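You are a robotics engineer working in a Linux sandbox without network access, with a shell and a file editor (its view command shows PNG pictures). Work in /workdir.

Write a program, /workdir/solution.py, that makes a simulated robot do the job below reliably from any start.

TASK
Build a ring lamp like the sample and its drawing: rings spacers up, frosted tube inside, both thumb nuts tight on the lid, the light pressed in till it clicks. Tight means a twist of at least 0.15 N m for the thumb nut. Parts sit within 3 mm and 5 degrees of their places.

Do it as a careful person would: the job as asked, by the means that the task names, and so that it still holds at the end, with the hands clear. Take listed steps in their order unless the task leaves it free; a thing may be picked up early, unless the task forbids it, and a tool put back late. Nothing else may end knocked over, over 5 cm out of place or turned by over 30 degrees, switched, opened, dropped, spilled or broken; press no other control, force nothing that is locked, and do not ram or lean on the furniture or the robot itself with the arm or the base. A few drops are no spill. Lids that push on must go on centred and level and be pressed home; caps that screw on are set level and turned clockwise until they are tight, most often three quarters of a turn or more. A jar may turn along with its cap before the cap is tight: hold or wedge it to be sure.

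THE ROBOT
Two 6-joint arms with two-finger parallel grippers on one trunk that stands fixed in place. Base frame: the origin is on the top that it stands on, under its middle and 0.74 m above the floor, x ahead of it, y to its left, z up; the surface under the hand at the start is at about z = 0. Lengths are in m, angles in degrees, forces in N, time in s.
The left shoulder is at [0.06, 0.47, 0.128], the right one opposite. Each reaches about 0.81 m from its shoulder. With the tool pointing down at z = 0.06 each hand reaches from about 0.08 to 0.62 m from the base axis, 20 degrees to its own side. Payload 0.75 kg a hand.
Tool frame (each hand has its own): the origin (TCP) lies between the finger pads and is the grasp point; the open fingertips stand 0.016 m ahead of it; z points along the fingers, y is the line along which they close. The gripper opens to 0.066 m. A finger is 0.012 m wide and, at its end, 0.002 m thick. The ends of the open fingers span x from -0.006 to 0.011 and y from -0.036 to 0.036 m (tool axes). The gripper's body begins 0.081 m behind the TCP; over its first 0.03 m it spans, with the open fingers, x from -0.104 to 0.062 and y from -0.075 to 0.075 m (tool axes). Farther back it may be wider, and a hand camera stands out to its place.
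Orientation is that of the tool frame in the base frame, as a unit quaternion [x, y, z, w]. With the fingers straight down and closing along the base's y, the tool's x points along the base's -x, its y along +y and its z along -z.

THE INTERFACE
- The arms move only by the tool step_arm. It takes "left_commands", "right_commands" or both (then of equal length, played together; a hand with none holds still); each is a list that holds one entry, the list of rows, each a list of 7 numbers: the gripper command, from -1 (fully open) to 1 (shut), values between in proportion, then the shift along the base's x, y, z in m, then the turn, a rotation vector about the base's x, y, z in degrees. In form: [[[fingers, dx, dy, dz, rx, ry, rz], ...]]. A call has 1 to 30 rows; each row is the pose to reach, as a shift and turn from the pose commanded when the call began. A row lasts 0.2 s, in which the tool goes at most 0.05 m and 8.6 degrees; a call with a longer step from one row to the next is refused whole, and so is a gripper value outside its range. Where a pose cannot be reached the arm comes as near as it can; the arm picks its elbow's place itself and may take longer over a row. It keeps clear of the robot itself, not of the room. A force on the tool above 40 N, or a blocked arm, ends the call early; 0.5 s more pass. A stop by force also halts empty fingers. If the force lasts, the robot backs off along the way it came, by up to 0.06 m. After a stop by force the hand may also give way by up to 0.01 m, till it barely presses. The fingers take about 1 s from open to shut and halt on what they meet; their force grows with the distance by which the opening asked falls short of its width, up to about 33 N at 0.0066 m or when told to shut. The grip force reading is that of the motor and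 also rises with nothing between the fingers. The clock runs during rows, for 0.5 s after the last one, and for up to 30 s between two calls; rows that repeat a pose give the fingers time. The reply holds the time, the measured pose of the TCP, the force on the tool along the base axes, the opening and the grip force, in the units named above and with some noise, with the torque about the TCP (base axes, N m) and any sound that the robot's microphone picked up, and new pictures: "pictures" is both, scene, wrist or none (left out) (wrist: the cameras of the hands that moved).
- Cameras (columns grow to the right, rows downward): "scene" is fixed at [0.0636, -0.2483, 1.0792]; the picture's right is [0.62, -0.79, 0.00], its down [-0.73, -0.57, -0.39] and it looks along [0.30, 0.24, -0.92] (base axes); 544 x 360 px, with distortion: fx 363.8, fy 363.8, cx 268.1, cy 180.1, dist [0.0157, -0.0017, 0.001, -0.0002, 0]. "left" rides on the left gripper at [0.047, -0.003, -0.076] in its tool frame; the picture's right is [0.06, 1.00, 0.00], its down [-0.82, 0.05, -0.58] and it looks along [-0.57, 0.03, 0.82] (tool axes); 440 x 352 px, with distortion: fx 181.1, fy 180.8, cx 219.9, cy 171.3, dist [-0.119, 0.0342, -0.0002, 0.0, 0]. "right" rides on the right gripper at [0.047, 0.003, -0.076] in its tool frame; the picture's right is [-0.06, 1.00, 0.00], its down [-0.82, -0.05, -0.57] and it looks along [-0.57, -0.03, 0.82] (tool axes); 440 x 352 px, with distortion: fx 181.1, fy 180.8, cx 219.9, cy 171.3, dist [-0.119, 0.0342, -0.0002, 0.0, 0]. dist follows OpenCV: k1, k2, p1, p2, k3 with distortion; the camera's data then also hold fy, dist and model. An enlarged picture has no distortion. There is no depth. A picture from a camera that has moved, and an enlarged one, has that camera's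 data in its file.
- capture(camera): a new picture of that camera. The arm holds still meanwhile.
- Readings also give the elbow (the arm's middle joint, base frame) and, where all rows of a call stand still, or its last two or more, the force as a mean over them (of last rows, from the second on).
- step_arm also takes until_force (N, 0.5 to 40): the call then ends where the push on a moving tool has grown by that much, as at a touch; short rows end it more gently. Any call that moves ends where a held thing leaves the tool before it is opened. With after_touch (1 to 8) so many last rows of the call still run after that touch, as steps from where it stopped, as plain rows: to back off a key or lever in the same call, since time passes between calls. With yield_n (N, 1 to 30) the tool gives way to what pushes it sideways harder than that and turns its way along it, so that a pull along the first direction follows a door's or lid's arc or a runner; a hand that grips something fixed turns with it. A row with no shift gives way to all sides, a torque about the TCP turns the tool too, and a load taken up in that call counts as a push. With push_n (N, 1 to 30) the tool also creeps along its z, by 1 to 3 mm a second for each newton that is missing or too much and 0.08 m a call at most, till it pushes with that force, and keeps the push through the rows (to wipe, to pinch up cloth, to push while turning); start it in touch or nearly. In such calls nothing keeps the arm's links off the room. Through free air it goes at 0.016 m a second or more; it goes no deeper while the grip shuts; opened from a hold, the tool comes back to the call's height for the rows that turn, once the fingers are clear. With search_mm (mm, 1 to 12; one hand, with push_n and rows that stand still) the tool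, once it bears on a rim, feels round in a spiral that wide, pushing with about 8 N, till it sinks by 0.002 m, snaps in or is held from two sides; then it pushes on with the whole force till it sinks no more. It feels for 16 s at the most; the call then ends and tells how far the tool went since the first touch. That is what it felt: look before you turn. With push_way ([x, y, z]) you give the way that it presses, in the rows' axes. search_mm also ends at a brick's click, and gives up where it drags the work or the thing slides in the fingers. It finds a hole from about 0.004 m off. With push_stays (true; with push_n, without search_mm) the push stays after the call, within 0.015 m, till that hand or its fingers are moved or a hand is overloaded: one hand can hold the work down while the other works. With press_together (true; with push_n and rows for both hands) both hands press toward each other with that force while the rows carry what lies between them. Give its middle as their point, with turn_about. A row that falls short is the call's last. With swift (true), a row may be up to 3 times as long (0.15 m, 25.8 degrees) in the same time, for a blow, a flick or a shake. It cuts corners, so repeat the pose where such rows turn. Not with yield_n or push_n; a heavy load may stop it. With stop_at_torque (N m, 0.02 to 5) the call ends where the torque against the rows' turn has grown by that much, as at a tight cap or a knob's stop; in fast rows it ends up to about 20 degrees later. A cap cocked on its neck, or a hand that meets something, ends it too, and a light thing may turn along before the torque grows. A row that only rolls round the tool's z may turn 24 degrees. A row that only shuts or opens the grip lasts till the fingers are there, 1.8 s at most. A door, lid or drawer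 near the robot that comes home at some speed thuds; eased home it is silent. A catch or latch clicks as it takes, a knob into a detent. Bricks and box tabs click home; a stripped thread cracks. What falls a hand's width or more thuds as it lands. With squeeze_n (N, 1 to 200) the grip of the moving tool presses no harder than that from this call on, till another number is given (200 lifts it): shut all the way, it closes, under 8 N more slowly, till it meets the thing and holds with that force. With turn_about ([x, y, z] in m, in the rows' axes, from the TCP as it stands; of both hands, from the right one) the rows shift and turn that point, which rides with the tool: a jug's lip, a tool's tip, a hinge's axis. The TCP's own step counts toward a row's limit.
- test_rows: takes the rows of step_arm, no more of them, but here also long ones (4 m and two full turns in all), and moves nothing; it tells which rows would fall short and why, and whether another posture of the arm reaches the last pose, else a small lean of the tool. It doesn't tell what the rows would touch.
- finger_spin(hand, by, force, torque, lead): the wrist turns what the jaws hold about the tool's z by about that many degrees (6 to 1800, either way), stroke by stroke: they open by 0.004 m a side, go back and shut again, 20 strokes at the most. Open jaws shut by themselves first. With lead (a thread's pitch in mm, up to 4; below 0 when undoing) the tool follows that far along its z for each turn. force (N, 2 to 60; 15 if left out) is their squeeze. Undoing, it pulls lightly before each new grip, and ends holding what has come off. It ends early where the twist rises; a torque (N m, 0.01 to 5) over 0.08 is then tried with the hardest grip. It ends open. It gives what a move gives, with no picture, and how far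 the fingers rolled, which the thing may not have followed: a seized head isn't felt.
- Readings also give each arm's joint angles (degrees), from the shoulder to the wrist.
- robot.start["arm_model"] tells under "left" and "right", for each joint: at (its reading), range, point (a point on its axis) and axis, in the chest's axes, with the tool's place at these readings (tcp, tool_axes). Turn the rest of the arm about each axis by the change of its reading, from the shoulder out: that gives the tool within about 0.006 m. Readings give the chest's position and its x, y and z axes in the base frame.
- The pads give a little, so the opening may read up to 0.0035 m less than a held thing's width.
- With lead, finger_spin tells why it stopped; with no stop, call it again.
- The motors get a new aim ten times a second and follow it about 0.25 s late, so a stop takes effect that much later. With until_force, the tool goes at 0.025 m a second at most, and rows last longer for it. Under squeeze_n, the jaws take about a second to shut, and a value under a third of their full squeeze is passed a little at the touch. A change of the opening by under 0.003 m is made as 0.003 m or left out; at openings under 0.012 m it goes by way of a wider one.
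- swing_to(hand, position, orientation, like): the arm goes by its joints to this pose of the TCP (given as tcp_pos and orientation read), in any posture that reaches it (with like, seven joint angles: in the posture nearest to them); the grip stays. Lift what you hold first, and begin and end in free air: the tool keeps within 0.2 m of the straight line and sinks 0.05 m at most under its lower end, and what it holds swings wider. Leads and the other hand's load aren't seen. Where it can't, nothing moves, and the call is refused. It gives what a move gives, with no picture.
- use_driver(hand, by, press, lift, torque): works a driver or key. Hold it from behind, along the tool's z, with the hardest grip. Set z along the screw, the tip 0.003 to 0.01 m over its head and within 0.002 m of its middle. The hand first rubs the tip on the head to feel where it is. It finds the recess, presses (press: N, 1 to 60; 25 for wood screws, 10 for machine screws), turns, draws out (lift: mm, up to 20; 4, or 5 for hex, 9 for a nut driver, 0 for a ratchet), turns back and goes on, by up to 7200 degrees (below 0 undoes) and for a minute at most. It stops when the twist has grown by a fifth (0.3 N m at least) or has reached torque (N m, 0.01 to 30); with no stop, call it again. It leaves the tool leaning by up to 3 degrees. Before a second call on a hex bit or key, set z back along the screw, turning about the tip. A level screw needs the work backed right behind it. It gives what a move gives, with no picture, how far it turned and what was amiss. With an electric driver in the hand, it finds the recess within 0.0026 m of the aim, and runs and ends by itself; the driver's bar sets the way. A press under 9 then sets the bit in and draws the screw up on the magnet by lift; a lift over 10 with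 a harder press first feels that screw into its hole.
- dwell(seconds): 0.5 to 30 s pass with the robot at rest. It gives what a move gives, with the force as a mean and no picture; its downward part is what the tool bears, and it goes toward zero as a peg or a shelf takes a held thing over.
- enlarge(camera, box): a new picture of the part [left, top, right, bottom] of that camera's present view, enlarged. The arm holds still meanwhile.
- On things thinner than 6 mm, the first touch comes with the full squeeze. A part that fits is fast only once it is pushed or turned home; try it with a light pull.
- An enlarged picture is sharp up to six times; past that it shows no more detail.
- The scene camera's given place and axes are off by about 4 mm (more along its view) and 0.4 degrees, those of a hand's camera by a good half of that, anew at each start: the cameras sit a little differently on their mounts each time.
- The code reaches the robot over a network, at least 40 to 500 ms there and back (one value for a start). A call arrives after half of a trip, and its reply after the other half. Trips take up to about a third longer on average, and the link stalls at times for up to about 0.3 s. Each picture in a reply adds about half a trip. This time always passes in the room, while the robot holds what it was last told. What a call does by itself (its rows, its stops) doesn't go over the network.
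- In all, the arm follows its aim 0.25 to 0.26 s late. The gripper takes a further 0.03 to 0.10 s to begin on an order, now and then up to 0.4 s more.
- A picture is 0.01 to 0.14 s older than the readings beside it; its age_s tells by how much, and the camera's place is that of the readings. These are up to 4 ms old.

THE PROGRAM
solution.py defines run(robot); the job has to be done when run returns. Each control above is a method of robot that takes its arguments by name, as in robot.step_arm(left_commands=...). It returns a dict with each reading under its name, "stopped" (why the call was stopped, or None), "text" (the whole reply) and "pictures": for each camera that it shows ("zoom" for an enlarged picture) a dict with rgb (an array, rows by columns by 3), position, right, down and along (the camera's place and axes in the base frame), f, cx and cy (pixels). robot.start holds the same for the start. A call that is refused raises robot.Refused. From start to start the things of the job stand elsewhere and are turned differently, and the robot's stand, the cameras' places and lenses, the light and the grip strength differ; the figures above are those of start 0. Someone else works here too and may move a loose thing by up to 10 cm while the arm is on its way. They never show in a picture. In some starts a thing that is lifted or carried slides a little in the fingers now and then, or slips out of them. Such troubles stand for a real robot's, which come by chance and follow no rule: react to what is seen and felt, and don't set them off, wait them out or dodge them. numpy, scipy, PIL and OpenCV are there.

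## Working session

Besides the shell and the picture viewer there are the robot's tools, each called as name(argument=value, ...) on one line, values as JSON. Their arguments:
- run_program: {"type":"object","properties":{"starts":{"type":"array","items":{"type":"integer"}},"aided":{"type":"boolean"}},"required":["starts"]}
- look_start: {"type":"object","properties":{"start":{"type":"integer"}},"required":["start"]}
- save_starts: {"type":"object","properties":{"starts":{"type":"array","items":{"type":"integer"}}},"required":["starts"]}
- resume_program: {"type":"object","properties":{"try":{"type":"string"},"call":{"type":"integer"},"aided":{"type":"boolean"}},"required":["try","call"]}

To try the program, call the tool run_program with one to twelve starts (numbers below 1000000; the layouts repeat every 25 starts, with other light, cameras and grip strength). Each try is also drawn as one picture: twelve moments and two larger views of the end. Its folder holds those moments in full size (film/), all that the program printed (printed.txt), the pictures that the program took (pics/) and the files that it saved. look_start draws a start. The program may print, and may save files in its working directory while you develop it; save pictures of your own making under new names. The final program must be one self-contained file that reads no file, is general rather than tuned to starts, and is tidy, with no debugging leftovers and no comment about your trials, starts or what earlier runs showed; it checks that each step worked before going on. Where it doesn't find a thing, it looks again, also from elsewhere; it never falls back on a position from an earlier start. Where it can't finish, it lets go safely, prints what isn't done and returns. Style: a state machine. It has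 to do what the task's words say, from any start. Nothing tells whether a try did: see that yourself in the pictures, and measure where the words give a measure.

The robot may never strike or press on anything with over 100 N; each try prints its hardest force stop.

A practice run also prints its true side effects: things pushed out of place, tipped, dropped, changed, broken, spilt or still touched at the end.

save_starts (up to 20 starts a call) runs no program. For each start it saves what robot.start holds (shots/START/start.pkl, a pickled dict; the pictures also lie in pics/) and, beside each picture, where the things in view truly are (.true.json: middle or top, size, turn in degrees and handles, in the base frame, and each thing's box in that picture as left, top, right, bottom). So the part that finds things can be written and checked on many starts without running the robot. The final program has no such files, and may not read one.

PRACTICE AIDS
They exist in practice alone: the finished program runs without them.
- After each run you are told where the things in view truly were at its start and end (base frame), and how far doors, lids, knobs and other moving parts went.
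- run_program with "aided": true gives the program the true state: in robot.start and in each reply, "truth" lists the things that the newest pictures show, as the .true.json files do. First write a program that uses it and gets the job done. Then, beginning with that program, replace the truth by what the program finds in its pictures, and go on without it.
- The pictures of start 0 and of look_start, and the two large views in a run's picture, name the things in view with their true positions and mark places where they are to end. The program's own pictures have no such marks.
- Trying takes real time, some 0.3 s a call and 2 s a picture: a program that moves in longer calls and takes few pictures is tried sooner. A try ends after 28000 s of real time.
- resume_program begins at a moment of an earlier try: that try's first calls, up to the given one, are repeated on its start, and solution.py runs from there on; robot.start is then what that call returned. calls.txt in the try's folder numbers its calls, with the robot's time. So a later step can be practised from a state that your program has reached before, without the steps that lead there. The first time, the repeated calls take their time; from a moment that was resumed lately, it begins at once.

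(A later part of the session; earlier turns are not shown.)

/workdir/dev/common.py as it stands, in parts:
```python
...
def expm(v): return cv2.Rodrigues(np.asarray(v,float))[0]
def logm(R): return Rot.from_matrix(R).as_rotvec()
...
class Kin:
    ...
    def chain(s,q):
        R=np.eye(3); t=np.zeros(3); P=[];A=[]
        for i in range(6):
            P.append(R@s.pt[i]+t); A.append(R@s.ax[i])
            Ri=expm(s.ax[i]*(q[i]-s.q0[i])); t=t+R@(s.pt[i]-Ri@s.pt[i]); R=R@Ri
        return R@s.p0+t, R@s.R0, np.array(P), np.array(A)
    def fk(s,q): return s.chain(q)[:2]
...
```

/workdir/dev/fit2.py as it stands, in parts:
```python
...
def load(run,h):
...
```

```bash
cd /workdir; cat > dev/fit3.py <<'E'
import sys; sys.path.insert(0,'/workdir/dev')
from fit2 import *
import copy
sets=[]
for run in ['005_start2','005_start8','005_start16']:
  for h in ('left','right'):
    kin,pc,Rc,data=load(run,h); data=[d for d in data if np.linalg.norm(d['p']-kin.fk(d['q'])[0])<0.12 and d['n']>150 and np.linalg.norm(logm(kin.fk(d['q'])[1]@Rc@d['R'].T))<0.25]
    sets.append((kin,pc,Rc,data))
for use in ('os','ot','ostk','ostg','ostl','oste','ostlk','ostkgl'):
  out=[];X=[]
  for kin,pc,Rc,data in sets:
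    def res(x):
        rr=[]
        for d in data:
            q=d['q']+x[:6]+('k' in use)*x[12:18]*d['tau']+('g' in use)*x[30:36]*(d['q']-kin.q0)+('e' in use)*(x[21:27]*np.sin(d['q'])+x[30:36]*np.cos(d['q']))
            p,R,P,A=kin.chain(q)
            if 'l' in use: p=p+x[18]*(P[2]-P[1])+x[19]*(P[4]-P[2])
            if 't' in use: Rb=expm(x[39:42]); p=Rb@(p-kin.pt[1])+kin.pt[1]; R=Rb@R
            if 's' in use: p=p+x[36:39]
            Rt=R@expm(x[9:12])@Rc; pt=p+R@(pc+x[6:9]); g=d['p']+np.array([0,0,-d['p'][2]])+0.3*d['R'][:,2]*[1,1,0]*d['p'][2]
            dR=Rt@d['R'].T
            rr.append(np.r_[(pt+dR@(g-d['p'])-g)*1000,np.degrees(logm(dR))*3])
        return np.r_[np.ravel(rr),x[9:12]/0.004*0.2,x[6:9]/0.002*0.2,x[12:]*1]
    r=least_squares(res,np.zeros(42),loss='soft_l1',f_scale=0.5); e=r.fun[:6*len(data)].reshape(-1,6); out.append(np.r_[e[:,:3].std(0),e[:,3:].std(0)/3]); X.append(r.x)
  X=np.array(X)
  print(use,np.round(np.mean(out,0),3).tolist())
  if use in('ostlk',):
    for x in X: print('   off',np.degrees(x[:6]),'k',np.degrees(x[13:18]),'l',x[18:20]*300,'s',x[36:39]*1000,np.degrees(x[39:41]))
E
python3 dev/fit3.py
```

```text
os [0.253, 0.402, 0.65, 0.11, 0.108, 0.052]
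ot [0.647, 0.559, 0.468, 0.105, 0.101, 0.058]
ostk [0.193, 0.181, 0.225, 0.047, 0.061, 0.047]
ostg [0.178, 0.167, 0.235, 0.05, 0.061, 0.046]
ostl [0.173, 0.178, 0.235, 0.056, 0.069, 0.049]
oste [0.172, 0.155, 0.233, 0.049, 0.06, 0.044]
ostlk [0.174, 0.169, 0.214, 0.045, 0.06, 0.046]
   off [ 2.83 -0.32  0.69 -8.87 -0.44  4.  ] k [ 0.04 -0.11 -0.32 -0.21  0.59] l [-1.22  0.45] s [ 0.62 -7.32 -0.01] [ 0.81 -0.19]
   off [ 0.11 -0.42 -0.09 -0.47 -0.62 -0.82] k [-0.01 -0.1  -0.34 -0.22 -0.3 ] l [ 0.09 -0.41] s [-4.53  0.92 -2.04] [-0.09  0.63]
   off [-0.03  0.21 -0.2  -0.19  0.19 -1.77] k [-0.01  0.06 -0.28 -0.24 -0.52] l [-0.3  -0.42] s [ 1.13 -0.48 -0.04] [ 0.09 -0.12]
   off [-0.07 -0.43  0.31  0.35 -0.63 -3.78] k [-0.01  0.   -0.24 -0.34 -0.3 ] l [-0.25 -0.9 ] s [ 0.88  0.83 -0.86] [-0.01  0.43]
   off [-0.24 -0.49 -0.14  0.67 -0.74 -0.43] k [-0.    0.02 -0.18 -0.08 -0.25] l [ 0.02 -0.1 ] s [-2.56  0.47 -0.11] [0.05 0.56]
   off [ 1.01  0.12  0.55 -3.36 -1.77 -4.81] k [-0.   -0.18 -0.23 -0.1  -0.16] l [-0.21 -0.06] s [-5.46  2.73 -0.95] [-0.25 -0.1 ]
ostkgl [0.169, 0.157, 0.207, 0.045, 0.059, 0.043]
```

```bash
cd /workdir; df -h . | tail -1; cat > dev/col.py <<'E'
import pickle, numpy as np, cv2
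np.set_printoptions(linewidth=200,suppress=True,precision=2)
M=[];ims=[]
for s in range(25):
    d=pickle.load(open(f'shots/{s}/start.pkl','rb'))
    for h in ('left','right'):
        im=d['pictures'][h]['rgb']; x=cv2.blur(im,(3,3)).astype(float)[:170].reshape(-1,3); R,G,B=x.T
        mat=np.median(x[(G>R+5)&(G>40)],0); wood=np.median(x[(R>B*1.7)&(R>G)&(R>90)],0)
        g=im[:100,:,1].astype(float); noise=np.median(np.abs(g-cv2.blur(g,(3,3))))*1.5
        M.append(np.r_[mat,wood,np.log(mat[0]/mat[1]),np.log(mat[2]/mat[1]),np.log(wood[0]/wood[1]),np.log(wood[2]/wood[1]),noise]); ims.append(im)
M=np.array(M); print(M.min(0));print(np.median(M,0));print(M.max(0))
idx=[M[:,1].argmin(),M[:,1].argmax(),M[:,6].argmin(),M[:,6].argmax(),M[:,7].argmax(),M[:,10].argmax()]
cv2.imwrite('out/m.png',np.vstack([np.hstack([ims[i] for i in idx[:3]]),np.hstack([ims[i] for i in idx[3:]])])[:,:,::-1])
E
python3 dev/col.py
```

```text
/dev/vda        252G  1.6G   80G   2% /
[ 64.    83.    66.   137.   122.    67.    -0.26  -0.31   0.12  -0.66   0.67]
[ 87.5  106.    81.5  181.   151.5   84.    -0.18  -0.25   0.18  -0.57   1.17]
[114.   136.   107.   243.   207.   122.    -0.13  -0.2    0.24  -0.49   2.17]
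```

View /workdir/out/m.png

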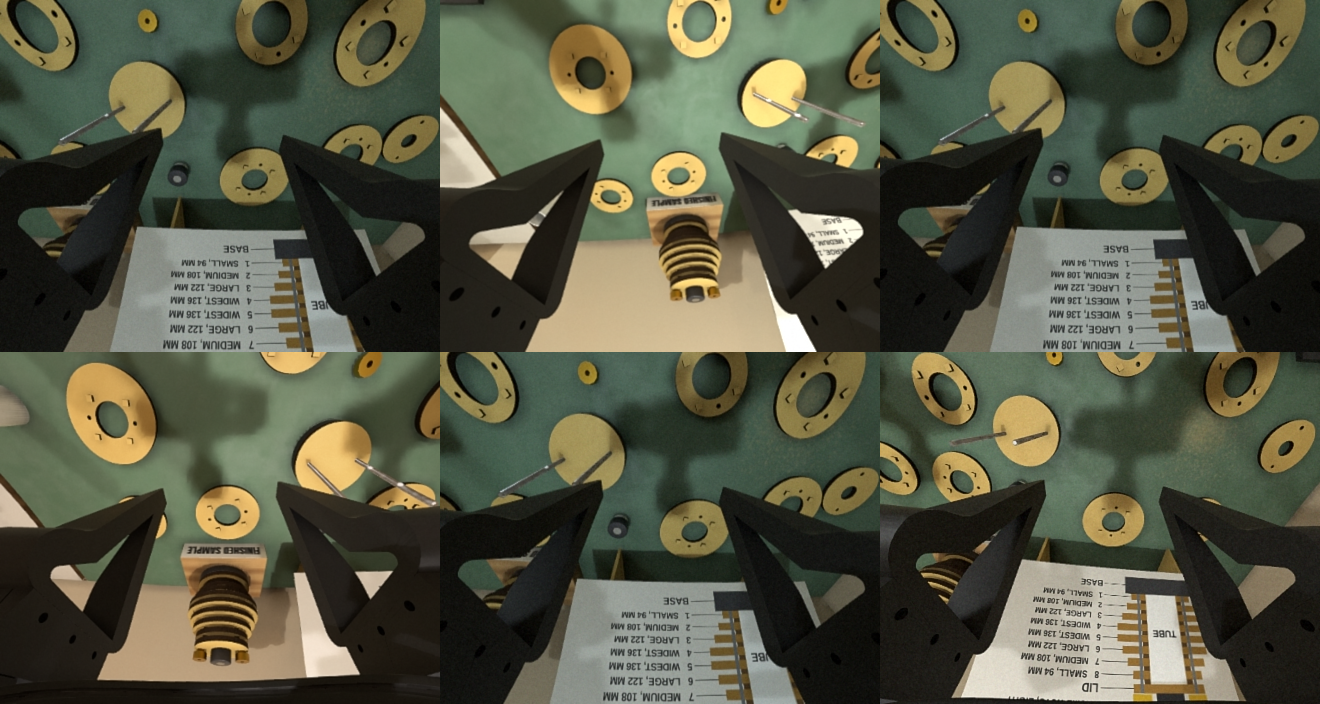

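```bash
cd /workdir; mkdir -p src; cat > src/p1_base.py <<'E'
"""Builds the ring lamp: eight rings, the tube, the lid, two thumb nuts and the light.

The hands lie degrees away from where their motors read them, so the program
first learns each arm's errors from the rings on the mat. After that every
part is found, picked up, measured in the hand and set in place by sight.
Lengths are in metres; angles are in radians unless a name says otherwise.
"""
import itertools
from dataclasses import dataclass

import cv2
import numpy as np
from scipy import ndimage
from scipy.spatial.transform import Rotation

# The parts.
RING_RADIUS = {"small": 0.047, "medium": 0.054, "large": 0.061, "widest": 0.068}
PLATE_RADIUS = {**RING_RADIUS, "lid": 0.047}
RING_ORDER = ["small", "medium", "large", "widest", "widest", "large", "medium", "small"]
RING_BORE, LID_BORE = 0.026, 0.013
PLATE_THICKNESS, RING_PITCH = 0.009, 0.014
HOLE_RADIUS, ROD_RADIUS, ROD_OFFSET = 0.0035, 0.003, 0.036
BASE_RADIUS, BASE_TOP, ROD_TOP = 0.056, 0.022, 0.156
TUBE_RADIUS, TUBE_LENGTH = 0.024, 0.110
NUT_RADIUS, NUT_HEIGHT = 0.012, 0.016
LIGHT_RADIUS, LIGHT_HEIGHT = 0.018, 0.036

# The robot.
HANDS = ("left", "right")
JOINTS = [0, 1, 3, 4, 5, 6]
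FULL_OPENING, FINGERTIP = 0.066, 0.016
UP = np.array([0.0, 0.0, 1.0])
DOWN = np.diag([-1.0, 1.0, -1.0])
DEG = np.pi / 180


# ------------------------------------------------------------------ geometry

def turn(vector):
    return cv2.Rodrigues(np.asarray(vector, float))[0]


def turn_vector(matrix):
    return Rotation.from_matrix(matrix).as_rotvec()


def cross(a, b):
    return a[..., [1, 2, 0]] * b[..., [2, 0, 1]] - a[..., [2, 0, 1]] * b[..., [1, 2, 0]]


def unit(vectors):
    return vectors / (np.linalg.norm(vectors, axis=-1, keepdims=True) + 1e-12)


def heading(angle):
    return np.array([np.cos(angle), np.sin(angle), 0.0])


class Pose:
    """A place and a set of axes."""

    def __init__(self, p=(0, 0, 0), R=None):
        self.p = np.array(p, float)
        self.R = np.eye(3) if R is None else R

    def __matmul__(self, other):
        return Pose(self.p + self.R @ other.p, self.R @ other.R)

    def inverse(self):
        return Pose(-self.R.T @ self.p, self.R.T)

    def place(self, points):
        return np.asarray(points) @ self.R.T + self.p

    def shifted(self, shift):
        return Pose(self.p + shift, self.R)

    def nudged(self, twist):
        return Pose(self.p + twist[:3], turn(twist[3:6]) @ self.R)

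    def twist_to(self, other):
        return np.r_[other.p - self.p, turn_vector(other.R @ self.R.T)]

    @property
    def yaw(self):
        return np.arctan2(self.R[1, 0], self.R[0, 0])

    @property
    def tilt(self):
        return np.arccos(np.clip(abs(self.R[2, 2]), 0, 1))


def level(x, y, z, yaw=0.0):
    return Pose((x, y, z), turn(yaw * UP))


def apart(a, b):
    """The level distance between two points."""
    return np.hypot(a[0] - b[0], a[1] - b[1])


# ---------------------------------------------------------------- kinematics

class Chain:
    """One arm's kinematics: as its motors read it, and as it really stands."""

    OFFSET, GAIN, FLEX = slice(0, 6), slice(6, 12), slice(12, 18)
    FOOT, MOUNT, BLOOM = slice(18, 24), slice(24, 30), 30
    SPREAD = np.r_[np.array([2, 1, 1, 4, 2, 4]) * DEG, np.full(6, 0.002),
                   np.array([0.01, 0.03, 0.12, 0.3, 0.3, 0.3]) * DEG,
                   0.005, 0.005, 0.002, 0.5 * DEG, 0.5 * DEG, 0.01 * DEG,
                   np.full(3, 0.002), np.full(3, 0.25 * DEG), 0.5]
    LINK_MASS = np.array([0.8, 0.32, 0.41, 0.115, 0.6])

    def __init__(self, start, hand):
        model, chest = start["arm_model"][hand], np.array(start["chest position"])
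        self.home = np.array(model["at"])[JOINTS] * DEG
        self.limits = np.array(model["range"])[JOINTS] * DEG
        self.points = np.array(model["point"])[JOINTS] + chest
        self.axes = unit(np.array(model["axis"])[JOINTS])
        self.tool = Pose(model["tcp"] + chest,
                         Rotation.from_matrix(np.transpose(model["tool_axes"])).as_matrix())
        self.mount = self.tool.inverse() @ stated_pose(start["pictures"][hand])
        self.shoulder = self.points[1]
        self.errors = np.zeros(len(self.SPREAD))

    def frames(self, q):
        """The tool's pose, and a point on each joint's axis with its direction."""
        R, t = np.eye(3), np.zeros(3)
        points, axes = np.empty((6, 3)), np.empty((6, 3))
        for i in range(6):
            points[i], axes[i] = R @ self.points[i] + t, R @ self.axes[i]
            R = R @ turn(self.axes[i] * (q[i] - self.home[i]))
            t = points[i] - R @ self.points[i]
        return Pose(t, R) @ self.tool, points, axes

    def nominal(self, q):
        return self.frames(q)[0]

    def jacobian(self, q):
        tool, points, axes = self.frames(q)
        return np.vstack([cross(axes, tool.p - points).T, axes.T])

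    def load(self, q):
        """The torque of the arm's own weight on each joint."""
        tool, at, axes = self.frames(q)
        centres = np.array([0.3 * at[1] + 0.7 * at[2], 0.65 * at[2] + 0.35 * at[4],
                            0.18 * at[2] + 0.82 * at[4], tool.place((0, 0, -0.154)),
                            tool.place((-0.022, 0, -0.105))])
        levers = cross(centres[None] - at[:, None], -9.81 * UP)
        carried = np.triu(np.ones((6, 6)))[:, 1:] * self.LINK_MASS
        return np.einsum("jk,jkd,jd->j", carried, levers, axes)

    def actual(self, q, errors=None, load=None):
        e = self.errors if errors is None else errors
        load = self.load(q) if load is None else load
        tool = self.nominal(q + e[self.OFFSET] + e[self.GAIN] * (q - self.home) + e[self.FLEX] * load)
        return Pose(self.shoulder).nudged(e[self.FOOT]) @ tool.shifted(-self.shoulder)

    def lens(self, errors=None):
        """The hand camera's real pose on the tool."""
        return self.mount.nudged((self.errors if errors is None else errors)[self.MOUNT])

    def solve(self, target, seed, forward=None):
        """Joint angles that bring the tool to the target or near it, and how far off it stays."""
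        forward = forward or self.actual
        weight = np.array([1, 1, 1, 0.2, 0.2, 0.2])
        low, high = self.limits[:, 0] + 3 * DEG, self.limits[:, 1] - 3 * DEG
        low[2] = 22 * DEG
        q = np.array(seed, float)
        for _ in range(25):
            miss = forward(q).twist_to(target) * weight
            if np.linalg.norm(miss) < 1e-5:
                break
            J = self.jacobian(q) * weight[:, None]
            step = np.linalg.solve(J.T @ J + 1e-6 * np.eye(6), J.T @ miss)
            q = np.clip(q + step * min(1, 0.5 / np.abs(step).max()), low, high)
        return q, np.linalg.norm(miss)

    def joints_for(self, target):
        """The elbow-up joint angles for a target, or None where it is out of reach."""
        wrist = target.place((0, 0, -0.2)) - self.shoulder
        if not 0.2 < np.linalg.norm(wrist) < 0.61:
            return None
        seed = np.array([self.axes[0][2] * np.arctan2(wrist[1], wrist[0]), 0, 1.4, 0, 1.6, 0])
        tool, _, axes = self.frames(seed)
        seed[5] = np.arctan2(axes[5] @ cross(tool.R[:, 1], target.R[:, 1]), tool.R[:, 1] @ target.R[:, 1])
        q, miss = self.solve(target, seed)
        return q if miss < 1e-4 else None

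    def joints_at(self, picture):
        """The joint readings at which a picture of this hand's camera was taken."""
        tool = stated_pose(picture) @ self.mount.inverse()
        wrist = tool.place((0, 0, -0.2)) - self.shoulder
        seed = np.array([self.axes[0][2] * np.arctan2(wrist[1], wrist[0]), 0, 1.4, 0, 1.6, 0])
        start, _, axes = self.frames(seed)
        seed[5] = np.arctan2(axes[5] @ cross(start.R[:, 1], tool.R[:, 1]), start.R[:, 1] @ tool.R[:, 1])
        return self.solve(tool, seed, self.nominal)[0]


def stated_pose(picture):
    axes = np.transpose([picture["right"], picture["down"], picture["along"]])
    return Pose(picture["position"], Rotation.from_matrix(axes).as_matrix())


E
cat > src/p2_vision.py <<'E'
# ------------------------------------------------------------------ pictures

MAT_COLOUR = np.array([0.835, 1.0, 0.78])
FINGER_SHAPE = np.array([(x, y, z) for z, xs, ys in [(0.018, (-0.008, 0.009), (-0.001, 0.004)),
                                                     (-0.03, (-0.026, 0.026), (-0.001, 0.02)),
                                                     (-0.06, (-0.03, 0.03), (-0.001, 0.026))]
                         for x in xs for y in ys])


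def white_balance(rgb):
    """Gains for the three colours that give the mat its usual hue."""
    pixels = cv2.blur(rgb, (3, 3)).reshape(-1, 3).astype(float)
    mat = pixels[(pixels[:, 1] > pixels[:, 0] + 5) & (pixels[:, 1] > np.maximum(pixels[:, 2], 45))]
    if len(mat) < 2000:
        return np.ones(3)
    return MAT_COLOUR / np.median(mat / mat[:, 1:2], axis=0)


def ramp(values, low, high):
    return np.clip((values - low) / (high - low), 0, 1)


class View:
    """A picture with its lens, the pose it was taken from and what its colours suggest."""

    def __init__(self, picture, pose, gains):
        self.pose = pose
        self.focal = np.array([picture["f"], picture.get("fy", picture["f"])])
        self.centre = np.array([picture["cx"], picture["cy"]])
        self.distortion = np.array(picture.get("dist", np.zeros(5)), float)
        self.rgb = (picture["rgb"] * gains).astype(np.float32)
        self.size = np.array(self.rgb.shape[1::-1])
        self.clear = np.ones(self.rgb.shape[:2], np.float32)
        self.bloom = 0.0
        self.layers = {}

    def layer(self, name):
        if name not in self.layers:
            r, g, b = cv2.split(cv2.GaussianBlur(self.rgb, (0, 0), 0.6))
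            warm, blue = np.log((r + 4) / (g + 4)), np.log((b + 4) / (g + 4))
            green = ramp(-warm, 0.04, 0.11) * ramp(-blue, 0.04, 0.11) * ramp(blue, -0.6, -0.45)
            self.layers[name] = {
                "glow": lambda: r - 0.4 * g - 0.4 * b,
                "bright": lambda: (r + g + b) / 3,
                "red": lambda: r,
                "wood": lambda: ramp(warm - blue, 0.3, 0.48) * ramp(warm, -0.04, 0.03) * ramp(r, 45, 65),
                "mat": lambda: green,
                "brass": lambda: ramp(warm, -0.06, 0.0) * ramp(r, 50, 70) * np.maximum(
                    ramp(-blue, 0.4, 0.6), ramp(r, 215, 240)),
                "grey": lambda: (1 - green) * ramp(blue, -0.3, -0.2),
                "white": lambda: (1 - green) * ramp(blue, -0.33, -0.23) * ramp(g, 60, 85),
            }[name]().astype(np.float32)
        return self.layers[name]

    def project(self, points, pose=None):
        pose = pose or self.pose
        local = (np.asarray(points) - pose.p) @ pose.R
        flat = local[..., :2] / np.maximum(local[..., 2:], 0.2 * np.linalg.norm(local, axis=-1, keepdims=True))
        r2 = (flat ** 2).sum(-1, keepdims=True)
        k1, k2, p1, p2, k3 = self.distortion
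        skew = 2 * flat.prod(-1, keepdims=True) * (p1, p2) + (r2 + 2 * flat ** 2) * (p2, p1)
        return (flat * (1 + r2 * (k1 + r2 * (k2 + r2 * k3))) + skew) * self.focal + self.centre

    def rays(self, pixels):
        matrix = np.array([[self.focal[0], 0, self.centre[0]], [0, self.focal[1], self.centre[1]], [0, 0, 1]])
        flat = cv2.undistortPoints(np.asarray(pixels, float).reshape(-1, 1, 2), matrix, self.distortion)[:, 0]
        return np.c_[flat, np.ones(len(flat))]

    def sample(self, image, pixels):
        return ndimage.map_coordinates(image, np.moveaxis(pixels[..., ::-1], -1, 0), order=1)

    def hide(self, points):
        """Leave out the part of the picture that a convex thing covers."""
        hull = cv2.convexHull(np.clip(self.project(points), -9999, 9999).astype(np.int32))
        cv2.fillConvexPoly(self.clear, hull, 0.0)

    def hide_fingers(self, tool, opening):
        for side in (-1, 1):
            self.hide(tool.place((FINGER_SHAPE + (0, opening / 2, 0)) * (1, side, 1)))

    def trace(self, outline, pose, layer, reach):
        """Find the edges near an outline at which the layer falls off outward."""
        points, outward, along = pose.place(outline[0]), outline[1] @ pose.R.T, outline[2] @ pose.R.T
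        pixels = self.project(points)
        normals = unit((self.project(points + 1e-4 * along) - pixels)[:, ::-1] * (1, -1))
        normals *= np.sign(((self.project(points + 1e-4 * outward) - pixels) * normals).sum(1))[:, None]
        steps = np.arange(-np.ceil(reach) - 1.5, np.ceil(reach) + 1.6, 0.5)
        lines = pixels[:, None] + normals[:, None] * steps[:, None]
        profile = self.sample(self.layer(layer), lines)
        drop, steps = profile[:, :-4] - profile[:, 4:], steps[2:-2]
        best = 1 + np.argmax((drop * np.exp(-0.3 * (steps / reach) ** 2))[:, 1:-1], axis=1)
        before, peak, after = (drop[np.arange(len(best)), best + k] for k in (-1, 0, 1))
        offsets = steps[best] + 0.25 * np.clip((after - before) / np.maximum(2 * peak - before - after, 1e-6), -2, 2)
        seen = self.sample(self.clear, lines).min(axis=1) > 0.9
        found = seen & (peak > 9) & (peak >= np.maximum(before, after))
        return Edges(outline[0][found], (pixels + normals * offsets[:, None])[found], normals[found], seen.sum())


@dataclass
class Edges:
    """Points of an outline, and the picture's edges that were found for them."""
    points: np.ndarray
    pixels: np.ndarray
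    normals: np.ndarray
    seen: int

    def misses(self, view, pose, camera=None):
        return ((view.project(pose.place(self.points), camera) - self.pixels) * self.normals).sum(1)


# ------------------------------------------------------------------ outlines

def circle(radius, count, centre=(0, 0, 0), hole=False):
    """An outline: points, the way out of the material at each, and the edge's direction."""
    angles = np.arange(count) * 2 * np.pi / count
    out = np.c_[np.cos(angles), np.sin(angles), np.zeros(count)]
    return np.array([centre + radius * out, -out if hole else out, cross(UP, out)])


def joined(*outlines):
    return np.concatenate(outlines, axis=1)


def bore_of(kind):
    return LID_BORE if kind == "lid" else RING_BORE


def plate_outline(kind, holes=False):
    """The upper face of a ring or the lid. Its rod holes lie on the x axis."""
    parts = [circle(PLATE_RADIUS[kind], 72), circle(bore_of(kind), 48, hole=True)]
    if holes:
        parts += [circle(HOLE_RADIUS, 16, (side * ROD_OFFSET, 0, 0), hole=True) for side in (-1, 1)]
    return joined(*parts)


def jacobian_of(function, count, step=1e-6):
    base = function(np.zeros(count))
    return base, np.transpose([(function(step * e) - base) / step for e in np.eye(count)])


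@dataclass
class Fit:
    pose: Pose
    share: float
    count: int


def fit_pose(views, outline, pose, spread, layer="glow", reach=0.004):
    """Move a pose until its outline lies on the pictures' edges.

    spread tells how far it may go along and about the base axes; reach, how far
    from the outline the first edges are sought. The outline may be a function of
    the camera's place in the thing's own axes.
    """
    start, spread = pose, np.r_[spread, 0.3]
    for narrowing in (1, 0.6, 0.3, 0.15, 0.05, 0.05):
        traced = []
        for view in views:
            width = max(2.0, narrowing * reach * view.focal[0] / np.linalg.norm(view.pose.p - pose.p))
            shape = outline(pose.inverse().place(view.pose.p)) if callable(outline) else outline
            traced.append((view, view.trace(shape, pose, layer, width), width))
        scale = np.concatenate([np.full(len(e.points), 0.25 * w) for _, e, w in traced])
        if len(scale) < 8:
            return Fit(pose, 0.0, 0)
        misses, J = jacobian_of(lambda x: np.concatenate(
            [e.misses(v, pose.nudged(x)) + v.bloom + x[6] for v, e, _ in traced]), 7)
        moved, step = np.r_[start.twist_to(pose), 0], np.zeros(7)
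        for _ in range(5):
            weights = 1 / (1 + ((misses + J @ step) / scale) ** 2) ** 2 / scale ** 2
            step = -np.linalg.solve((J.T * weights) @ J + np.diag(spread ** -2),
                                    (J.T * weights) @ misses + moved / spread ** 2)
        pose = pose.nudged(step)
    good = int((np.abs(misses + J @ step) < 0.8).sum())
    return Fit(pose, good / max(1, sum(e.seen for _, e, _ in traced)), good)


FLAT = np.array([0.02, 0.02, 1e-6, 1e-6, 1e-6, 1e-6])
FLAT_TURNING = np.array([0.02, 0.02, 1e-6, 1e-6, 1e-6, 0.2])
FREE = np.array([0.02, 0.02, 0.02, 0.2, 0.2, 0.2])


def hole_yaw(views, pose):
    """The turn of a plate about its own axis that puts its rod holes on two dark spots."""
    angles = np.arange(180) * DEG
    ring = np.stack([ROD_OFFSET * np.c_[np.cos(angles + a), np.sin(angles + a), 0 * angles] for a in (0, np.pi)])
    spot, around = circle(0.55 * HOLE_RADIUS, 8)[0], circle(1.7 * HOLE_RADIUS, 12)[0]
    total, weight = np.zeros((2, 180)), np.full((2, 180), 1e-6)
    for view in views:
        inner, outer = (view.project(pose.place(ring[:, :, None] + s)) for s in (spot, around))
        seen = view.sample(view.clear, outer).min(-1) > 0.9
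        face = np.percentile(view.sample(view.layer("glow"), outer), 25, axis=-1)
        total += seen * (1 - np.percentile(view.sample(view.layer("glow"), inner), 80, axis=-1)
                         / np.maximum(face, 20)) * (face > 20)
        weight += seen
    score = ndimage.gaussian_filter1d((total / weight).sum(0), 1.5, mode="wrap")
    return angles[np.argmax(score)], score.max() / 2


# ----------------------------------------------------------------- detection

CELL = 0.002
AREA = (0.06, 0.68, -0.64, 0.66)


def plate_zones(kind):
    inner, outer = bore_of(kind), PLATE_RADIUS[kind]
    return [("wood", False, 0, inner - 0.004), ("wood", True, inner + 0.002, inner + 0.008),
            ("wood", True, outer - 0.006, outer - 0.002), ("wood", False, outer + 0.002, outer + 0.006)]


# For each kind: the height of its top, and the bands round its middle in which a layer is or isn't expected.
PATTERNS = {kind: (PLATE_THICKNESS, plate_zones(kind)) for kind in PLATE_RADIUS}
PATTERNS["base"] = (BASE_TOP, [("wood", True, 0, 0.022), ("wood", True, 0.044, 0.053), ("wood", False, 0.059, 0.065)])
PATTERNS["nut"] = (NUT_HEIGHT, [("brass", True, 0.005, 0.0095), ("brass", False, 0.019, 0.025), ("mat", True, 0.022, 0.03)])
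PATTERNS["light"] = (LIGHT_HEIGHT, [("grey", True, 0, 0.015), ("white", True, 0, 0.004), ("mat", True, 0.026, 0.036)])
PATTERNS["tube"] = (0.08, [("white", True, 0.012, 0.021), ("white", False, 0.05, 0.06)])


def band(inner, outer):
    half = int(outer / CELL) + 1
    radius = np.hypot(*np.mgrid[-half:half + 1, -half:half + 1]) * CELL
    kernel = ((radius >= inner) & (radius <= outer)).astype(np.float32)
    return kernel / kernel.sum()


def top_view(views, layer, height, area):
    """A layer of the pictures laid on a level plane, and how well each cell was seen."""
    x, y = np.meshgrid(np.arange(area[0], area[1], CELL), np.arange(area[2], area[3], CELL), indexing="ij")
    cells = np.stack([x, y, np.full_like(x, height)], -1)
    total, weight = np.zeros(x.shape, np.float32), np.zeros(x.shape, np.float32)
    for view in views:
        pixels = view.project(cells).astype(np.float32)
        steep = unit(view.pose.p - cells)[..., 2]
        seen = cv2.remap(view.clear, pixels, None, cv2.INTER_LINEAR) * ramp(steep, 0.5, 1.0) ** 2
        total += seen * cv2.remap(view.layer(layer), pixels, None, cv2.INTER_LINEAR)
        weight += seen
    return total / np.maximum(weight, 1e-6), (weight > 0.003).astype(np.float32)


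def detect(views, kinds, area=AREA, least=0.6):
    """The things of these kinds in the pictures, best first, as (score, kind, pose of the top)."""
    maps, found = {}, []
    for kind in kinds:
        height, zones = PATTERNS[kind]
        scores = []
        for layer, expected, inner, outer in zones:
            if (layer, height) not in maps:
                maps[layer, height] = top_view(views, layer, height, area)
            image, seen = maps[layer, height]
            cover = cv2.filter2D(seen, -1, band(inner, outer), borderType=cv2.BORDER_CONSTANT)
            mean = cv2.filter2D(image * seen, -1, band(inner, outer), borderType=cv2.BORDER_CONSTANT)
            mean /= np.maximum(cover, 1e-3)
            scores.append((mean if expected else 1 - mean) * (cover > 0.55))
        score = 0.7 * np.min(scores, axis=0) + 0.3 * np.mean(scores, axis=0)
        for i, j in np.argwhere((score > least) & (score == ndimage.maximum_filter(score, 9))):
            found.append((float(score[i, j]), kind, level(area[0] + i * CELL, area[2] + j * CELL, height)))
    kept = []
    for candidate in sorted(found, key=lambda c: -c[0]):
        if all(apart(candidate[2].p, other[2].p) > 0.022 for other in kept):
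            kept.append(candidate)
    return kept


def around(point, radius):
    return point[0] - radius, point[0] + radius, point[1] - radius, point[1] + radius


# --------------------------------------------------------------- calibration

def levelled(view):
    """The camera's pose, tipped so that the rings' bores come out round and of the right size."""
    mask = (view.layer("wood") > 0.5).astype(np.uint8)
    contours, family = cv2.findContours(mask, cv2.RETR_CCOMP, cv2.CHAIN_APPROX_NONE)
    bores = [c[:, 0] for c, f in zip(contours, family[0] if contours else []) if f[3] >= 0 and len(c) > 40]
    bores = [view.rays(c[::len(c) // 20]) for c in bores if view.sample(view.clear, c).min() > 0.9]

    def score(pose):
        total = 0.0
        for rays in bores:
            rays = rays @ pose.R.T
            if unit(rays)[:, 2].max() > -0.4:
                continue
            points = rays[:, :2] / rays[:, 2:] * (PLATE_THICKNESS - pose.p[2])
            middle = np.linalg.lstsq(np.c_[2 * points, np.ones(len(points))], (points ** 2).sum(1), rcond=None)[0]
            misfit = np.mean((np.linalg.norm(points - middle[:2], axis=1) - RING_BORE - 0.0003) ** 2)
            total += 1 / (1 + misfit / 0.0012 ** 2)
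        return total

    best = view.pose
    for step, span in ((3 * DEG, 4), (DEG, 2), (0.3 * DEG, 2)):
        tips = itertools.product(np.arange(-span, span + 1) * step, repeat=2)
        best = max((best.nudged(np.array([0, 0, 0, a, b, 0])) for a, b in tips), key=score)
    return best, score(best)


@dataclass
class Sighting:
    """A calibration picture: whose it is, the joint readings, and the edges of each landmark in it."""
    chain: Chain
    q: np.ndarray
    view: View
    edges: dict


def adjust(chains, sightings, landmarks, tolerance):
    """One step of fitting the arms' errors and the landmarks' places to all edges at once."""
    size = len(Chain.SPREAD)
    spread = np.r_[np.tile(Chain.SPREAD, len(chains)), np.full(2 * len(landmarks), 0.1)]
    H = np.diag(spread ** -2)
    g = np.r_[np.concatenate([c.errors for c in chains]), np.zeros(2 * len(landmarks))] / spread ** 2
    slack = np.diag(np.repeat([0.0002, 0.03 * DEG], 3) ** -2)
    for s in sightings:
        chain, load = s.chain, s.chain.load(s.q)
        camera = chain.actual(s.q) @ chain.lens()
        _, motion = jacobian_of(lambda e: camera.twist_to(
            chain.actual(s.q, chain.errors + e, load) @ chain.lens(chain.errors + e)), size)
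        first = size * chains.index(chain)
        local_H, local_g = np.zeros((len(g) + 6,) * 2), np.zeros(len(g) + 6)
        for index, edges in s.edges.items():
            misses, J = jacobian_of(lambda x: edges.misses(s.view, landmarks[index][1], camera.nudged(x)), 6)
            misses = misses + chain.errors[Chain.BLOOM]
            rows = np.zeros((len(misses), len(local_g)))
            rows[:, first:first + size], rows[:, first + Chain.BLOOM], rows[:, -6:] = J @ motion, 1, J
            column = size * len(chains) + 2 * index
            rows[:, column:column + 2] = -J[:, :2]
            weights = 1 / (1 + (misses / tolerance) ** 2) ** 2 / tolerance ** 2
            local_H += (rows.T * weights) @ rows
            local_g += (rows.T * weights) @ misses
        give = local_H[:-6, -6:] @ np.linalg.inv(local_H[-6:, -6:] + slack)
        H += local_H[:-6, :-6] - give @ local_H[-6:, :-6]
        g += local_g[:-6] - give @ local_g[-6:]
    step = -np.linalg.solve(H * np.outer(spread, spread), g * spread) * spread
    for k, chain in enumerate(chains):
        chain.errors = chain.errors + step[k * size:(k + 1) * size]
    for index, (_, pose) in enumerate(landmarks):
        pose.p[:2] += step[size * len(chains) + 2 * index:][:2]
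    for s in sightings:
        s.view.pose, s.view.bloom = s.chain.actual(s.q) @ s.chain.lens(), s.chain.errors[Chain.BLOOM]


def calibrate(chains, sightings):
    """Learn the arms' errors from pictures of the rings. Returns the share of edges that then fit."""
    landmarks = []
    for s in sightings:
        s.view.pose, bores = levelled(s.view)
        s.edges = {}
        for _, kind, pose in detect([s.view], PLATE_RADIUS, around(s.view.pose.p, 0.4), 0.75) if bores > 0.5 else []:
            pose = fit_pose([s.view], plate_outline(kind), pose, FLAT).pose
            near = [i for i, (k, p) in enumerate(landmarks) if k == kind and apart(p.p, pose.p) < 0.07]
            if not near:
                landmarks.append((kind, pose))
            s.edges[near[0] if near else len(landmarks) - 1] = s.view.trace(plate_outline(kind), pose, "glow", 3)
    for tolerance in (40, 20, 10, 5, 3, 2, 1):
        adjust(chains, sightings, landmarks, tolerance)
    return refine(chains, sightings)


def refine(chains, sightings):
    """Improve a rough calibration with all rings in all pictures."""
    landmarks = [(kind, pose) for _, kind, pose in detect([s.view for s in sightings], PLATE_RADIUS)]
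    for reach, tolerance in ((4, 1.5), (3, 0.7), (2, 0.4), (2, 0.4)):
        for s in sightings:
            s.edges = {i: s.view.trace(plate_outline(kind), pose, "glow", reach)
                       for i, (kind, pose) in enumerate(landmarks) if unit(s.view.pose.p - pose.p)[2] > 0.55}
            s.edges = {i: e for i, e in s.edges.items() if len(e.points) > 30}
        adjust(chains, sightings, landmarks, tolerance)
    shares = []
    for chain in chains:
        misses = [e.misses(s.view, landmarks[i][1]) + s.view.bloom
                  for s in sightings if s.chain is chain for i, e in s.edges.items()]
        shares.append(np.mean(np.abs(np.concatenate(misses)) < 0.5) if len(misses) > 8 else 0.0)
    return min(shares)


E
cat > dev/t1.py <<'E'
import sys,pickle,time; import numpy as np
exec(open('/workdir/src/p1_base.py').read()+open('/workdir/src/p2_vision.py').read())
np.set_printoptions(linewidth=200,suppress=True,precision=2)
def calib(run,every=3):
    log=pickle.load(open(f'/workdir/runs/{run}/log.pkl','rb')); st=log[0][2]
    ch={h:Chain(st,h) for h in HANDS}; gains={h:white_balance(st['pictures'][h]['rgb']) for h in HANDS}; S=[]
    T={(t['name'],tuple(t['centre'])):t for l in log for t in l[2].get('truth',[])}
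    for name,kw,r,cmd in log[1::every]:
        for h in HANDS:
            if h in r.get('pictures',{}):
                c=ch[h]; q=c.joints_at(r['pictures'][h]); v=View(r['pictures'][h],c.actual(q)@c.lens(),gains[h]); v.hide_fingers(c.actual(q),0.066); S.append(Sighting(c,q,v,{}))
    t=time.time(); sh=calibrate(list(ch.values()),S); print(run,len(S),'share',sh,time.time()-t)
    return ch,gains,S,list(T.values())
if __name__=='__main__':
  for run in sys.argv[1:]:
    ch,gains,S,T=calib(run)
    for c in ch.values(): e=c.errors; print('off',e[:6]/DEG,'gain',e[6:12]*100,'flex',e[12:18]/DEG,'\n  foot',e[18:21]*1e3,e[21:24]/DEG,'mount',e[24:27]*1e3,e[27:30]/DEG,e[30])
    t=time.time(); V=[s.view for s in S]
    for sc,k,p in detect(V,PATTERNS,least=0.5):
        tt=min(T,key=lambda t:apart(t['centre'],p.p)); ex=''
        if k in PLATE_RADIUS:
            f=fit_pose(V,plate_outline(k),p,FLAT); p=f.pose; y,s=hole_yaw(V,p); ex=f'{f.share:.2f} yaw {(y/DEG-tt["yaw"]+90)%180-90:.1f} {s:.2f}'
        print(f'{sc:.2f}',k,tt['name'],(p.p[:2]-tt['centre'][:2])*1000,ex)
    print(time.time()-t)
    v=S[3].view; im=(v.rgb*(0.6+0.4*v.clear[...,None])+ (1-v.clear[...,None])*[0,0,80]).clip(0,255); v2=S[-3].view; im2=(v2.rgb*(0.6+0.4*v2.clear[...,None])+ (1-v2.clear[...,None])*[0,0,80]).clip(0,255)
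    cv2.imwrite('/workdir/out/m.png',np.hstack([im,im2])[:,:,::-1])
E
python3 dev/t1.py 005_start2 005_start8
```

```text
005_start2 21 share 0.7884378843788438 10.083635330200195
off [ 1.64  0.21  0.07 -8.81 -0.58  4.02] gain [-0.07 -0.04 -0.22  0.1  -0.02  0.04] flex [ 0.    0.    0.06 -0.07 -0.28 -0.03] 
  foot [-0.71 -6.83  0.39] [ 0.58 -0.38 -0.  ] mount [-0.71  0.99 -1.34] [-0.02 -0.14 -0.03] 0.19800064760819863
off [-0.22 -1.13 -0.28 -0.49 -1.01 -0.96] gain [-0.03  0.12  0.04  0.02 -0.06 -0.02] flex [ 0.    0.03  0.04 -0.09 -0.04 -0.13] 
  foot [ 0.73  6.84 -1.12] [-1.08 -0.86 -0.  ] mount [-2.34 -0.4   0.16] [-0.38 -0.11  0.  ] 0.3129109913895877
0.99 nut thumb nut [12.  5.] 
0.97 small small lamp ring [4.62 3.05] 0.69 yaw 1.0 0.16
0.97 nut thumb nut [11.  3.] 
0.96 medium medium lamp ring [1.59 2.84] 0.74 yaw 1.0 0.27
0.95 widest widest lamp ring [4.64 6.68] 0.64 yaw 1.0 0.07
0.95 small small lamp ring [12.01  4.73] 0.76 yaw 0.0 0.23
0.94 light lamp light [11.  4.] 
0.93 base lamp base [13.  6.] 
0.90 large large lamp ring [1.37 8.14] 0.69 yaw 1.0 0.14
0.90 lid lamp lid [-1.41  6.3 ] 0.82 yaw 2.0 0.20
0.89 widest widest lamp ring [11.06  5.81] 0.58 yaw 0.0 0.16
0.86 large medium lamp ring [20.35 -0.11] 0.37 yaw -77.0 -0.07
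0.86 tube large lamp ring [124.  16.] 
0.82 light thumb nut [-124.  -37.] 
0.81 tube widest lamp ring [  43. -213.] 
0.77 tube widest lamp ring [  21. -201.] 
0.76 tube frosted tube [ 2. 21.] 
0.74 large large lamp ring [13.7   4.03] 0.40 yaw -1.0 0.03
0.71 tube widest lamp ring [147.  57.] 
0.69 tube frosted tube [ 6. -3.] 
0.68 tube large lamp ring [170.  24.] 
0.68 light large drilled plate [ 27. 212.] 
0.67 tube lamp lid [ 29. 131.] 
0.67 tube medium lamp ring [  35. -244.] 
0.67 light large drilled plate [ -9. 200.] 
0.66 light large drilled plate [-37. 206.] 
0.66 tube lamp light [111. -44.] 
0.66 nut small lamp ring [-31.   8.] 
0.66 nut small lamp ring [-26.  17.] 
0.66 nut small lamp ring [-17.  34.] 
0.66 tube medium lamp ring [-98. 267.] 
0.65 nut small lamp ring [-8. 37.] 
0.65 tube thumb nut [-96. -41.] 
0.65 tube large lamp ring [208. -52.] 
0.65 nut small lamp ring [ -4. -29.] 
0.65 nut small lamp ring [48. -1.] 
0.64 tube widest lamp ring [167.  21.] 
0.64 nut small lamp ring [26. 39.] 
0.64 tube medium lamp ring [-88. 247.] 
0.63 tube widest lamp ring [ -15. -187.] 
0.63 tube large drilled plate [ 43. 228.] 
0.63 base large lamp ring [212.  41.] 
0.63 tube lamp lid [-77. 151.] 
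0.62 tube lamp lid [-165.  151.] 
0.62 tube large lamp ring [98. 67.] 
0.61 tube large lamp ring [ 88. -37.] 
0.61 tube lamp lid [-139.  143.] 
0.61 tube medium lamp ring [29. 86.] 
0.61 tube medium lamp ring [-56. 239.] 
0.61 light lamp light [  83. -110.] 
0.61 nut small lamp ring [-21. -18.] 
0.60 tube lamp lid [ 73. 125.] 
0.60 nut small lamp ring [25. 34.] 
0.60 light medium lamp ring [61. 88.] 
0.60 widest large lamp ring [238.43  22.3 ] 0.09 yaw 5.0 -0.02
0.60 tube lamp lid [ 95. 119.] 
0.60 tube large lamp ring [90. -1.] 
0.59 base medium lamp ring [157. 128.] 
0.59 tube large lamp ring [94. 31.] 
0.59 nut medium lamp ring [-40.   1.] 
0.59 nut medium lamp ring [-36.  23.] 
0.59 medium lamp lid [ -2.95 -55.59] 0.05 yaw 40.0 -0.01
0.58 base large lamp ring [-40.  38.] 
0.58 medium lamp lid [62.29 -6.55] 0.06 yaw 40.0 -0.01
0.58 nut large lamp ring [120. -22.] 
0.58 nut small lamp ring [39. -2.] 
0.58 base widest lamp ring [ 7. 39.] 
0.58 base widest lamp ring [ 23. -23.] 
0.58 base medium lamp ring [ 5. 26.] 
0.58 base large lamp ring [ -8. -18.] 
0.57 nut small lamp ring [ 11. -30.] 
0.57 base large lamp ring [-16.  11.] 
0.57 base medium lamp ring [  1. -16.] 
0.57 base large lamp ring [ -2. -19.] 
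0.57 light large lamp ring [148.  52.] 
0.57 nut medium lamp ring [ 2. 47.] 
0.57 base large lamp ring [ 0. 29.] 
0.56 base widest lamp ring [-9. 39.] 
0.56 base widest lamp ring [ 19. -17.] 
0.56 light medium lamp ring [ 55. 110.] 
0.54 light large lamp ring [148. -80.] 
0.54 light large lamp ring [118.   1.] 
0.54 light frosted tube [ 42. -11.] 
0.53 nut medium lamp ring [31. 44.] 
0.53 lid medium lamp ring [186.36 128.19] 0.08 yaw -32.0 -0.02
0.53 tube large lamp ring [184.   0.] 
0.53 small large lamp ring [216.56  -2.67] 0.05 yaw -21.0 -0.08
0.53 nut lamp lid [13. 43.] 
0.52 nut medium lamp ring [-29.  -2.] 
0.52 nut medium lamp ring [-39.  18.] 
0.52 nut lamp lid [-29. -33.] 
0.52 nut lamp lid [-17.  45.] 
0.52 light medium lamp ring [ 109. -276.] 
0.52 light widest lamp ring [183.  -5.] 
0.52 nut lamp lid [37. 13.] 
0.51 small lamp light [ 187.46 -104.48] 0.04 yaw -30.0 -0.03
0.51 tube lamp light [179. -62.] 
0.51 nut lamp base [ -7. -42.] 
0.51 nut large lamp ring [50. 30.] 
0.51 light lamp light [145. -58.] 
0.51 nut large lamp ring [ 44. -26.] 
0.50 nut widest lamp ring [-17.  65.] 
0.50 nut large lamp ring [  6. -50.] 
0.50 tube thumb nut [-126.  -73.] 
0.50 nut large lamp ring [12. 62.] 
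0.50 nut large lamp ring [-46.  15.] 
0.50 medium large lamp ring [-64.87   6.65] 0.06 yaw -47.0 0.00
0.50 nut lamp light [97. -2.] 
0.50 light widest lamp ring [185.  41.] 
0.50 medium large lamp ring [30.97 -0.07] 0.09 yaw 37.0 -0.03
0.50 nut large lamp ring [-60.  -4.] 
0.50 tube lamp light [91. 30.] 
8.213639497756958
005_start8 21 share 0.9755276843071276 10.4376802444458
off [-0.07  0.3  -0.12 -0.18  0.12 -1.74] gain [0.13 0.02 0.16 0.   0.06 0.04] flex [ 0.    0.01  0.04 -0.05 -0.1  -0.07] 
  foot [0.01 0.74 1.5 ] [-0.11 -0.28  0.  ] mount [ 0.17  1.93 -0.09] [-0.07 -0.26 -0.02] 0.35058506808292683
off [-0.05 -0.55  0.05  0.3  -0.54 -3.8 ] gain [0.15 0.02 0.15 0.01 0.06 0.04] flex [ 0.    0.01  0.04 -0.16 -0.17 -0.12] 
  foot [-0.01 -0.73 -0.12] [ 0.03  0.46 -0.  ] mount [ 0.33 -1.53 -3.4 ] [-0.12  0.1   0.01] 0.21392894671367063
1.00 nut thumb nut [0. 1.] 
1.00 nut thumb nut [ 0. -0.] 
0.97 small small lamp ring [ 0.07 -0.6 ] 0.85 yaw 0.0 0.37
0.97 base lamp base [2. 1.] 
0.97 small small lamp ring [-0.72  0.63] 0.84 yaw 0.0 0.29
0.94 large large lamp ring [ 0.43 -0.6 ] 0.82 yaw -1.0 0.22
0.94 widest widest lamp ring [-0.18 -1.34] 0.86 yaw 0.0 0.34
0.93 light lamp light [-3. -1.] 
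0.92 lid lamp lid [-1.13  1.31] 0.81 yaw 0.0 0.24
0.89 widest widest lamp ring [-0.09  0.52] 0.83 yaw 0.0 0.09
0.89 medium medium lamp ring [-0.66  0.76] 0.79 yaw 0.0 0.26
0.89 tube large lamp ring [138. -34.] 
0.87 large large lamp ring [-0.63  1.59] 0.81 yaw 0.0 0.07
0.86 medium medium lamp ring [ 0.56 -1.55] 0.82 yaw 0.0 0.08
0.83 tube small lamp ring [-121.  102.] 
0.83 tube frosted tube [-24.  29.] 
0.82 tube frosted tube [-194.  -55.] 
0.81 tube frosted tube [14. -7.] 
0.71 tube widest lamp ring [136.  52.] 
0.68 nut small lamp ring [-35. -10.] 
0.68 nut small lamp ring [-21.  30.] 
0.68 nut small lamp ring [11. 36.] 
0.68 nut small lamp ring [37. 12.] 
0.68 tube lamp light [97.  3.] 
0.68 nut small lamp ring [-35.  12.] 
0.67 tube large lamp ring [-16. 188.] 
0.67 nut small lamp ring [ -5. -36.] 
0.67 tube frosted tube [118. -81.] 
0.65 tube large lamp ring [-52. 172.] 
0.65 tube widest lamp ring [142. -16.] 
0.65 light thumb nut [-128.  -77.] 
0.64 nut small lamp ring [-32.  17.] 
0.64 tube large lamp ring [ 28. 174.] 
0.63 tube frosted tube [-50. -83.] 
0.63 nut large lamp ring [122. -64.] 
0.63 light lamp light [ 57. -59.] 
0.62 tube lamp lid [-48. 114.] 
0.61 nut small lamp ring [34. -3.] 
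0.61 tube widest lamp ring [138.  88.] 
0.61 light frosted tube [ 74. -51.] 
0.60 tube widest lamp ring [ -83. -201.] 
0.60 tube widest lamp ring [-111. -189.] 
0.60 tube large lamp ring [56. 51.] 
0.60 base lamp light [151. -93.] 
0.60 base medium lamp ring [ 88. 118.] 
0.59 base large lamp ring [ -6. -24.] 
0.59 tube lamp lid [-138.  136.] 
0.59 base large lamp ring [-32.  -8.] 
0.59 widest large lamp ring [199.21  14.16] 0.10 yaw -24.0 -0.04
0.59 base large lamp ring [-26. -13.] 
0.59 tube medium lamp ring [64. 24.] 
0.59 tube lamp lid [ 12. 114.] 
0.58 nut small lamp ring [-14. -31.] 
0.58 tube lamp lid [-128.  114.] 
0.58 nut medium lamp ring [-34. -32.] 
0.58 light large lamp ring [102. 204.] 
0.58 tube large lamp ring [ 40. -19.] 
0.58 nut small lamp ring [16. 35.] 
0.57 tube medium lamp ring [ 62. -14.] 
0.57 light frosted tube [-128. -107.] 
0.57 tube medium lamp ring [-48.  82.] 
0.57 light medium lamp ring [128.  28.] 
0.57 tube lamp lid [ 78. 120.] 
0.57 base medium lamp ring [-4. 20.] 
0.56 base widest lamp ring [-16.  34.] 
0.56 nut lamp light [79. 53.] 
0.56 nut medium lamp ring [-46.  10.] 
0.56 tube lamp light [ 95. 129.] 
0.56 tube large lamp ring [58. -3.] 
0.56 base widest lamp ring [  2. -28.] 
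0.56 base widest lamp ring [-34.  20.] 
0.56 light medium lamp ring [128.  -6.] 
0.56 base widest lamp ring [ 9. 33.] 
0.56 base widest lamp ring [ -9. -27.] 
0.56 tube large lamp ring [ 40. -49.] 
0.55 small medium lamp ring [127.3  122.91] 0.05 yaw 30.0 -0.03
0.55 widest large lamp ring [186.74 -11.86] 0.07 yaw 39.0 -0.06
0.55 base widest lamp ring [26.  6.] 
0.54 light widest lamp ring [162.  58.] 
0.54 nut lamp lid [-30. -36.] 
0.53 small medium lamp ring [48.9  51.12] 0.08 yaw 79.0 -0.03
0.53 nut lamp lid [-38.  24.] 
0.53 tube widest lamp ring [210.  52.] 
0.53 lid medium lamp ring [ 82.26 144.41] 0.10 yaw -2.0 -0.02
0.53 light large lamp ring [ 72. -63.] 
0.53 nut lamp lid [12. 42.] 
0.53 nut medium lamp ring [-30.  36.] 
0.52 nut large lamp ring [-60.  15.] 
0.52 lid lamp light [188.26 -89.28] 0.06 yaw -41.0 -0.02
0.52 nut large lamp ring [-44.  44.] 
0.52 nut large lamp ring [-40.  45.] 
0.52 nut large lamp ring [-60. -15.] 
0.52 nut large lamp ring [ 16. -54.] 
0.51 nut widest lamp ring [-35.  57.] 
0.51 light widest lamp ring [168. -42.] 
0.51 nut lamp lid [40. 12.] 
0.51 large widest lamp ring [18.41 -3.73] 0.05 yaw 65.0 -0.01
0.51 nut lamp base [38. 43.] 
0.51 nut lamp base [ 46. -33.] 
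0.51 nut large lamp ring [ 42. -34.] 
0.51 light frosted tube [  6. -53.] 
0.51 tube lamp light [185. -35.] 
0.51 nut large lamp ring [-64.  -8.] 
0.51 nut widest lamp ring [-51.  41.] 
0.51 nut large lamp ring [-10.  57.] 
0.51 nut medium lamp ring [30. 18.] 
0.51 nut large lamp ring [-20. -55.] 
0.51 nut widest lamp ring [17. 65.] 
0.51 light widest lamp ring [172.   4.] 
0.51 light frosted tube [ 196. -109.] 
0.51 nut lamp lid [ 36. -24.] 
0.51 nut large lamp ring [-40. -46.] 
0.51 nut lamp base [-18. -49.] 
0.50 nut large lamp ring [ 10. -55.] 
0.50 nut widest lamp ring [-65.   5.] 
0.50 nut large lamp ring [-4. 58.] 
0.50 nut widest lamp ring [53. 39.] 
0.50 nut widest lamp ring [ 61. -17.] 
0.50 nut large lamp ring [30. 46.] 
0.50 light lamp light [135.  -7.] 
7.56032133102417[ WARN:0@18.875] global loadsave.cpp:1063 imwrite_ Unsupported depth image for selected encoder is fallbacked to CV_8U.
```

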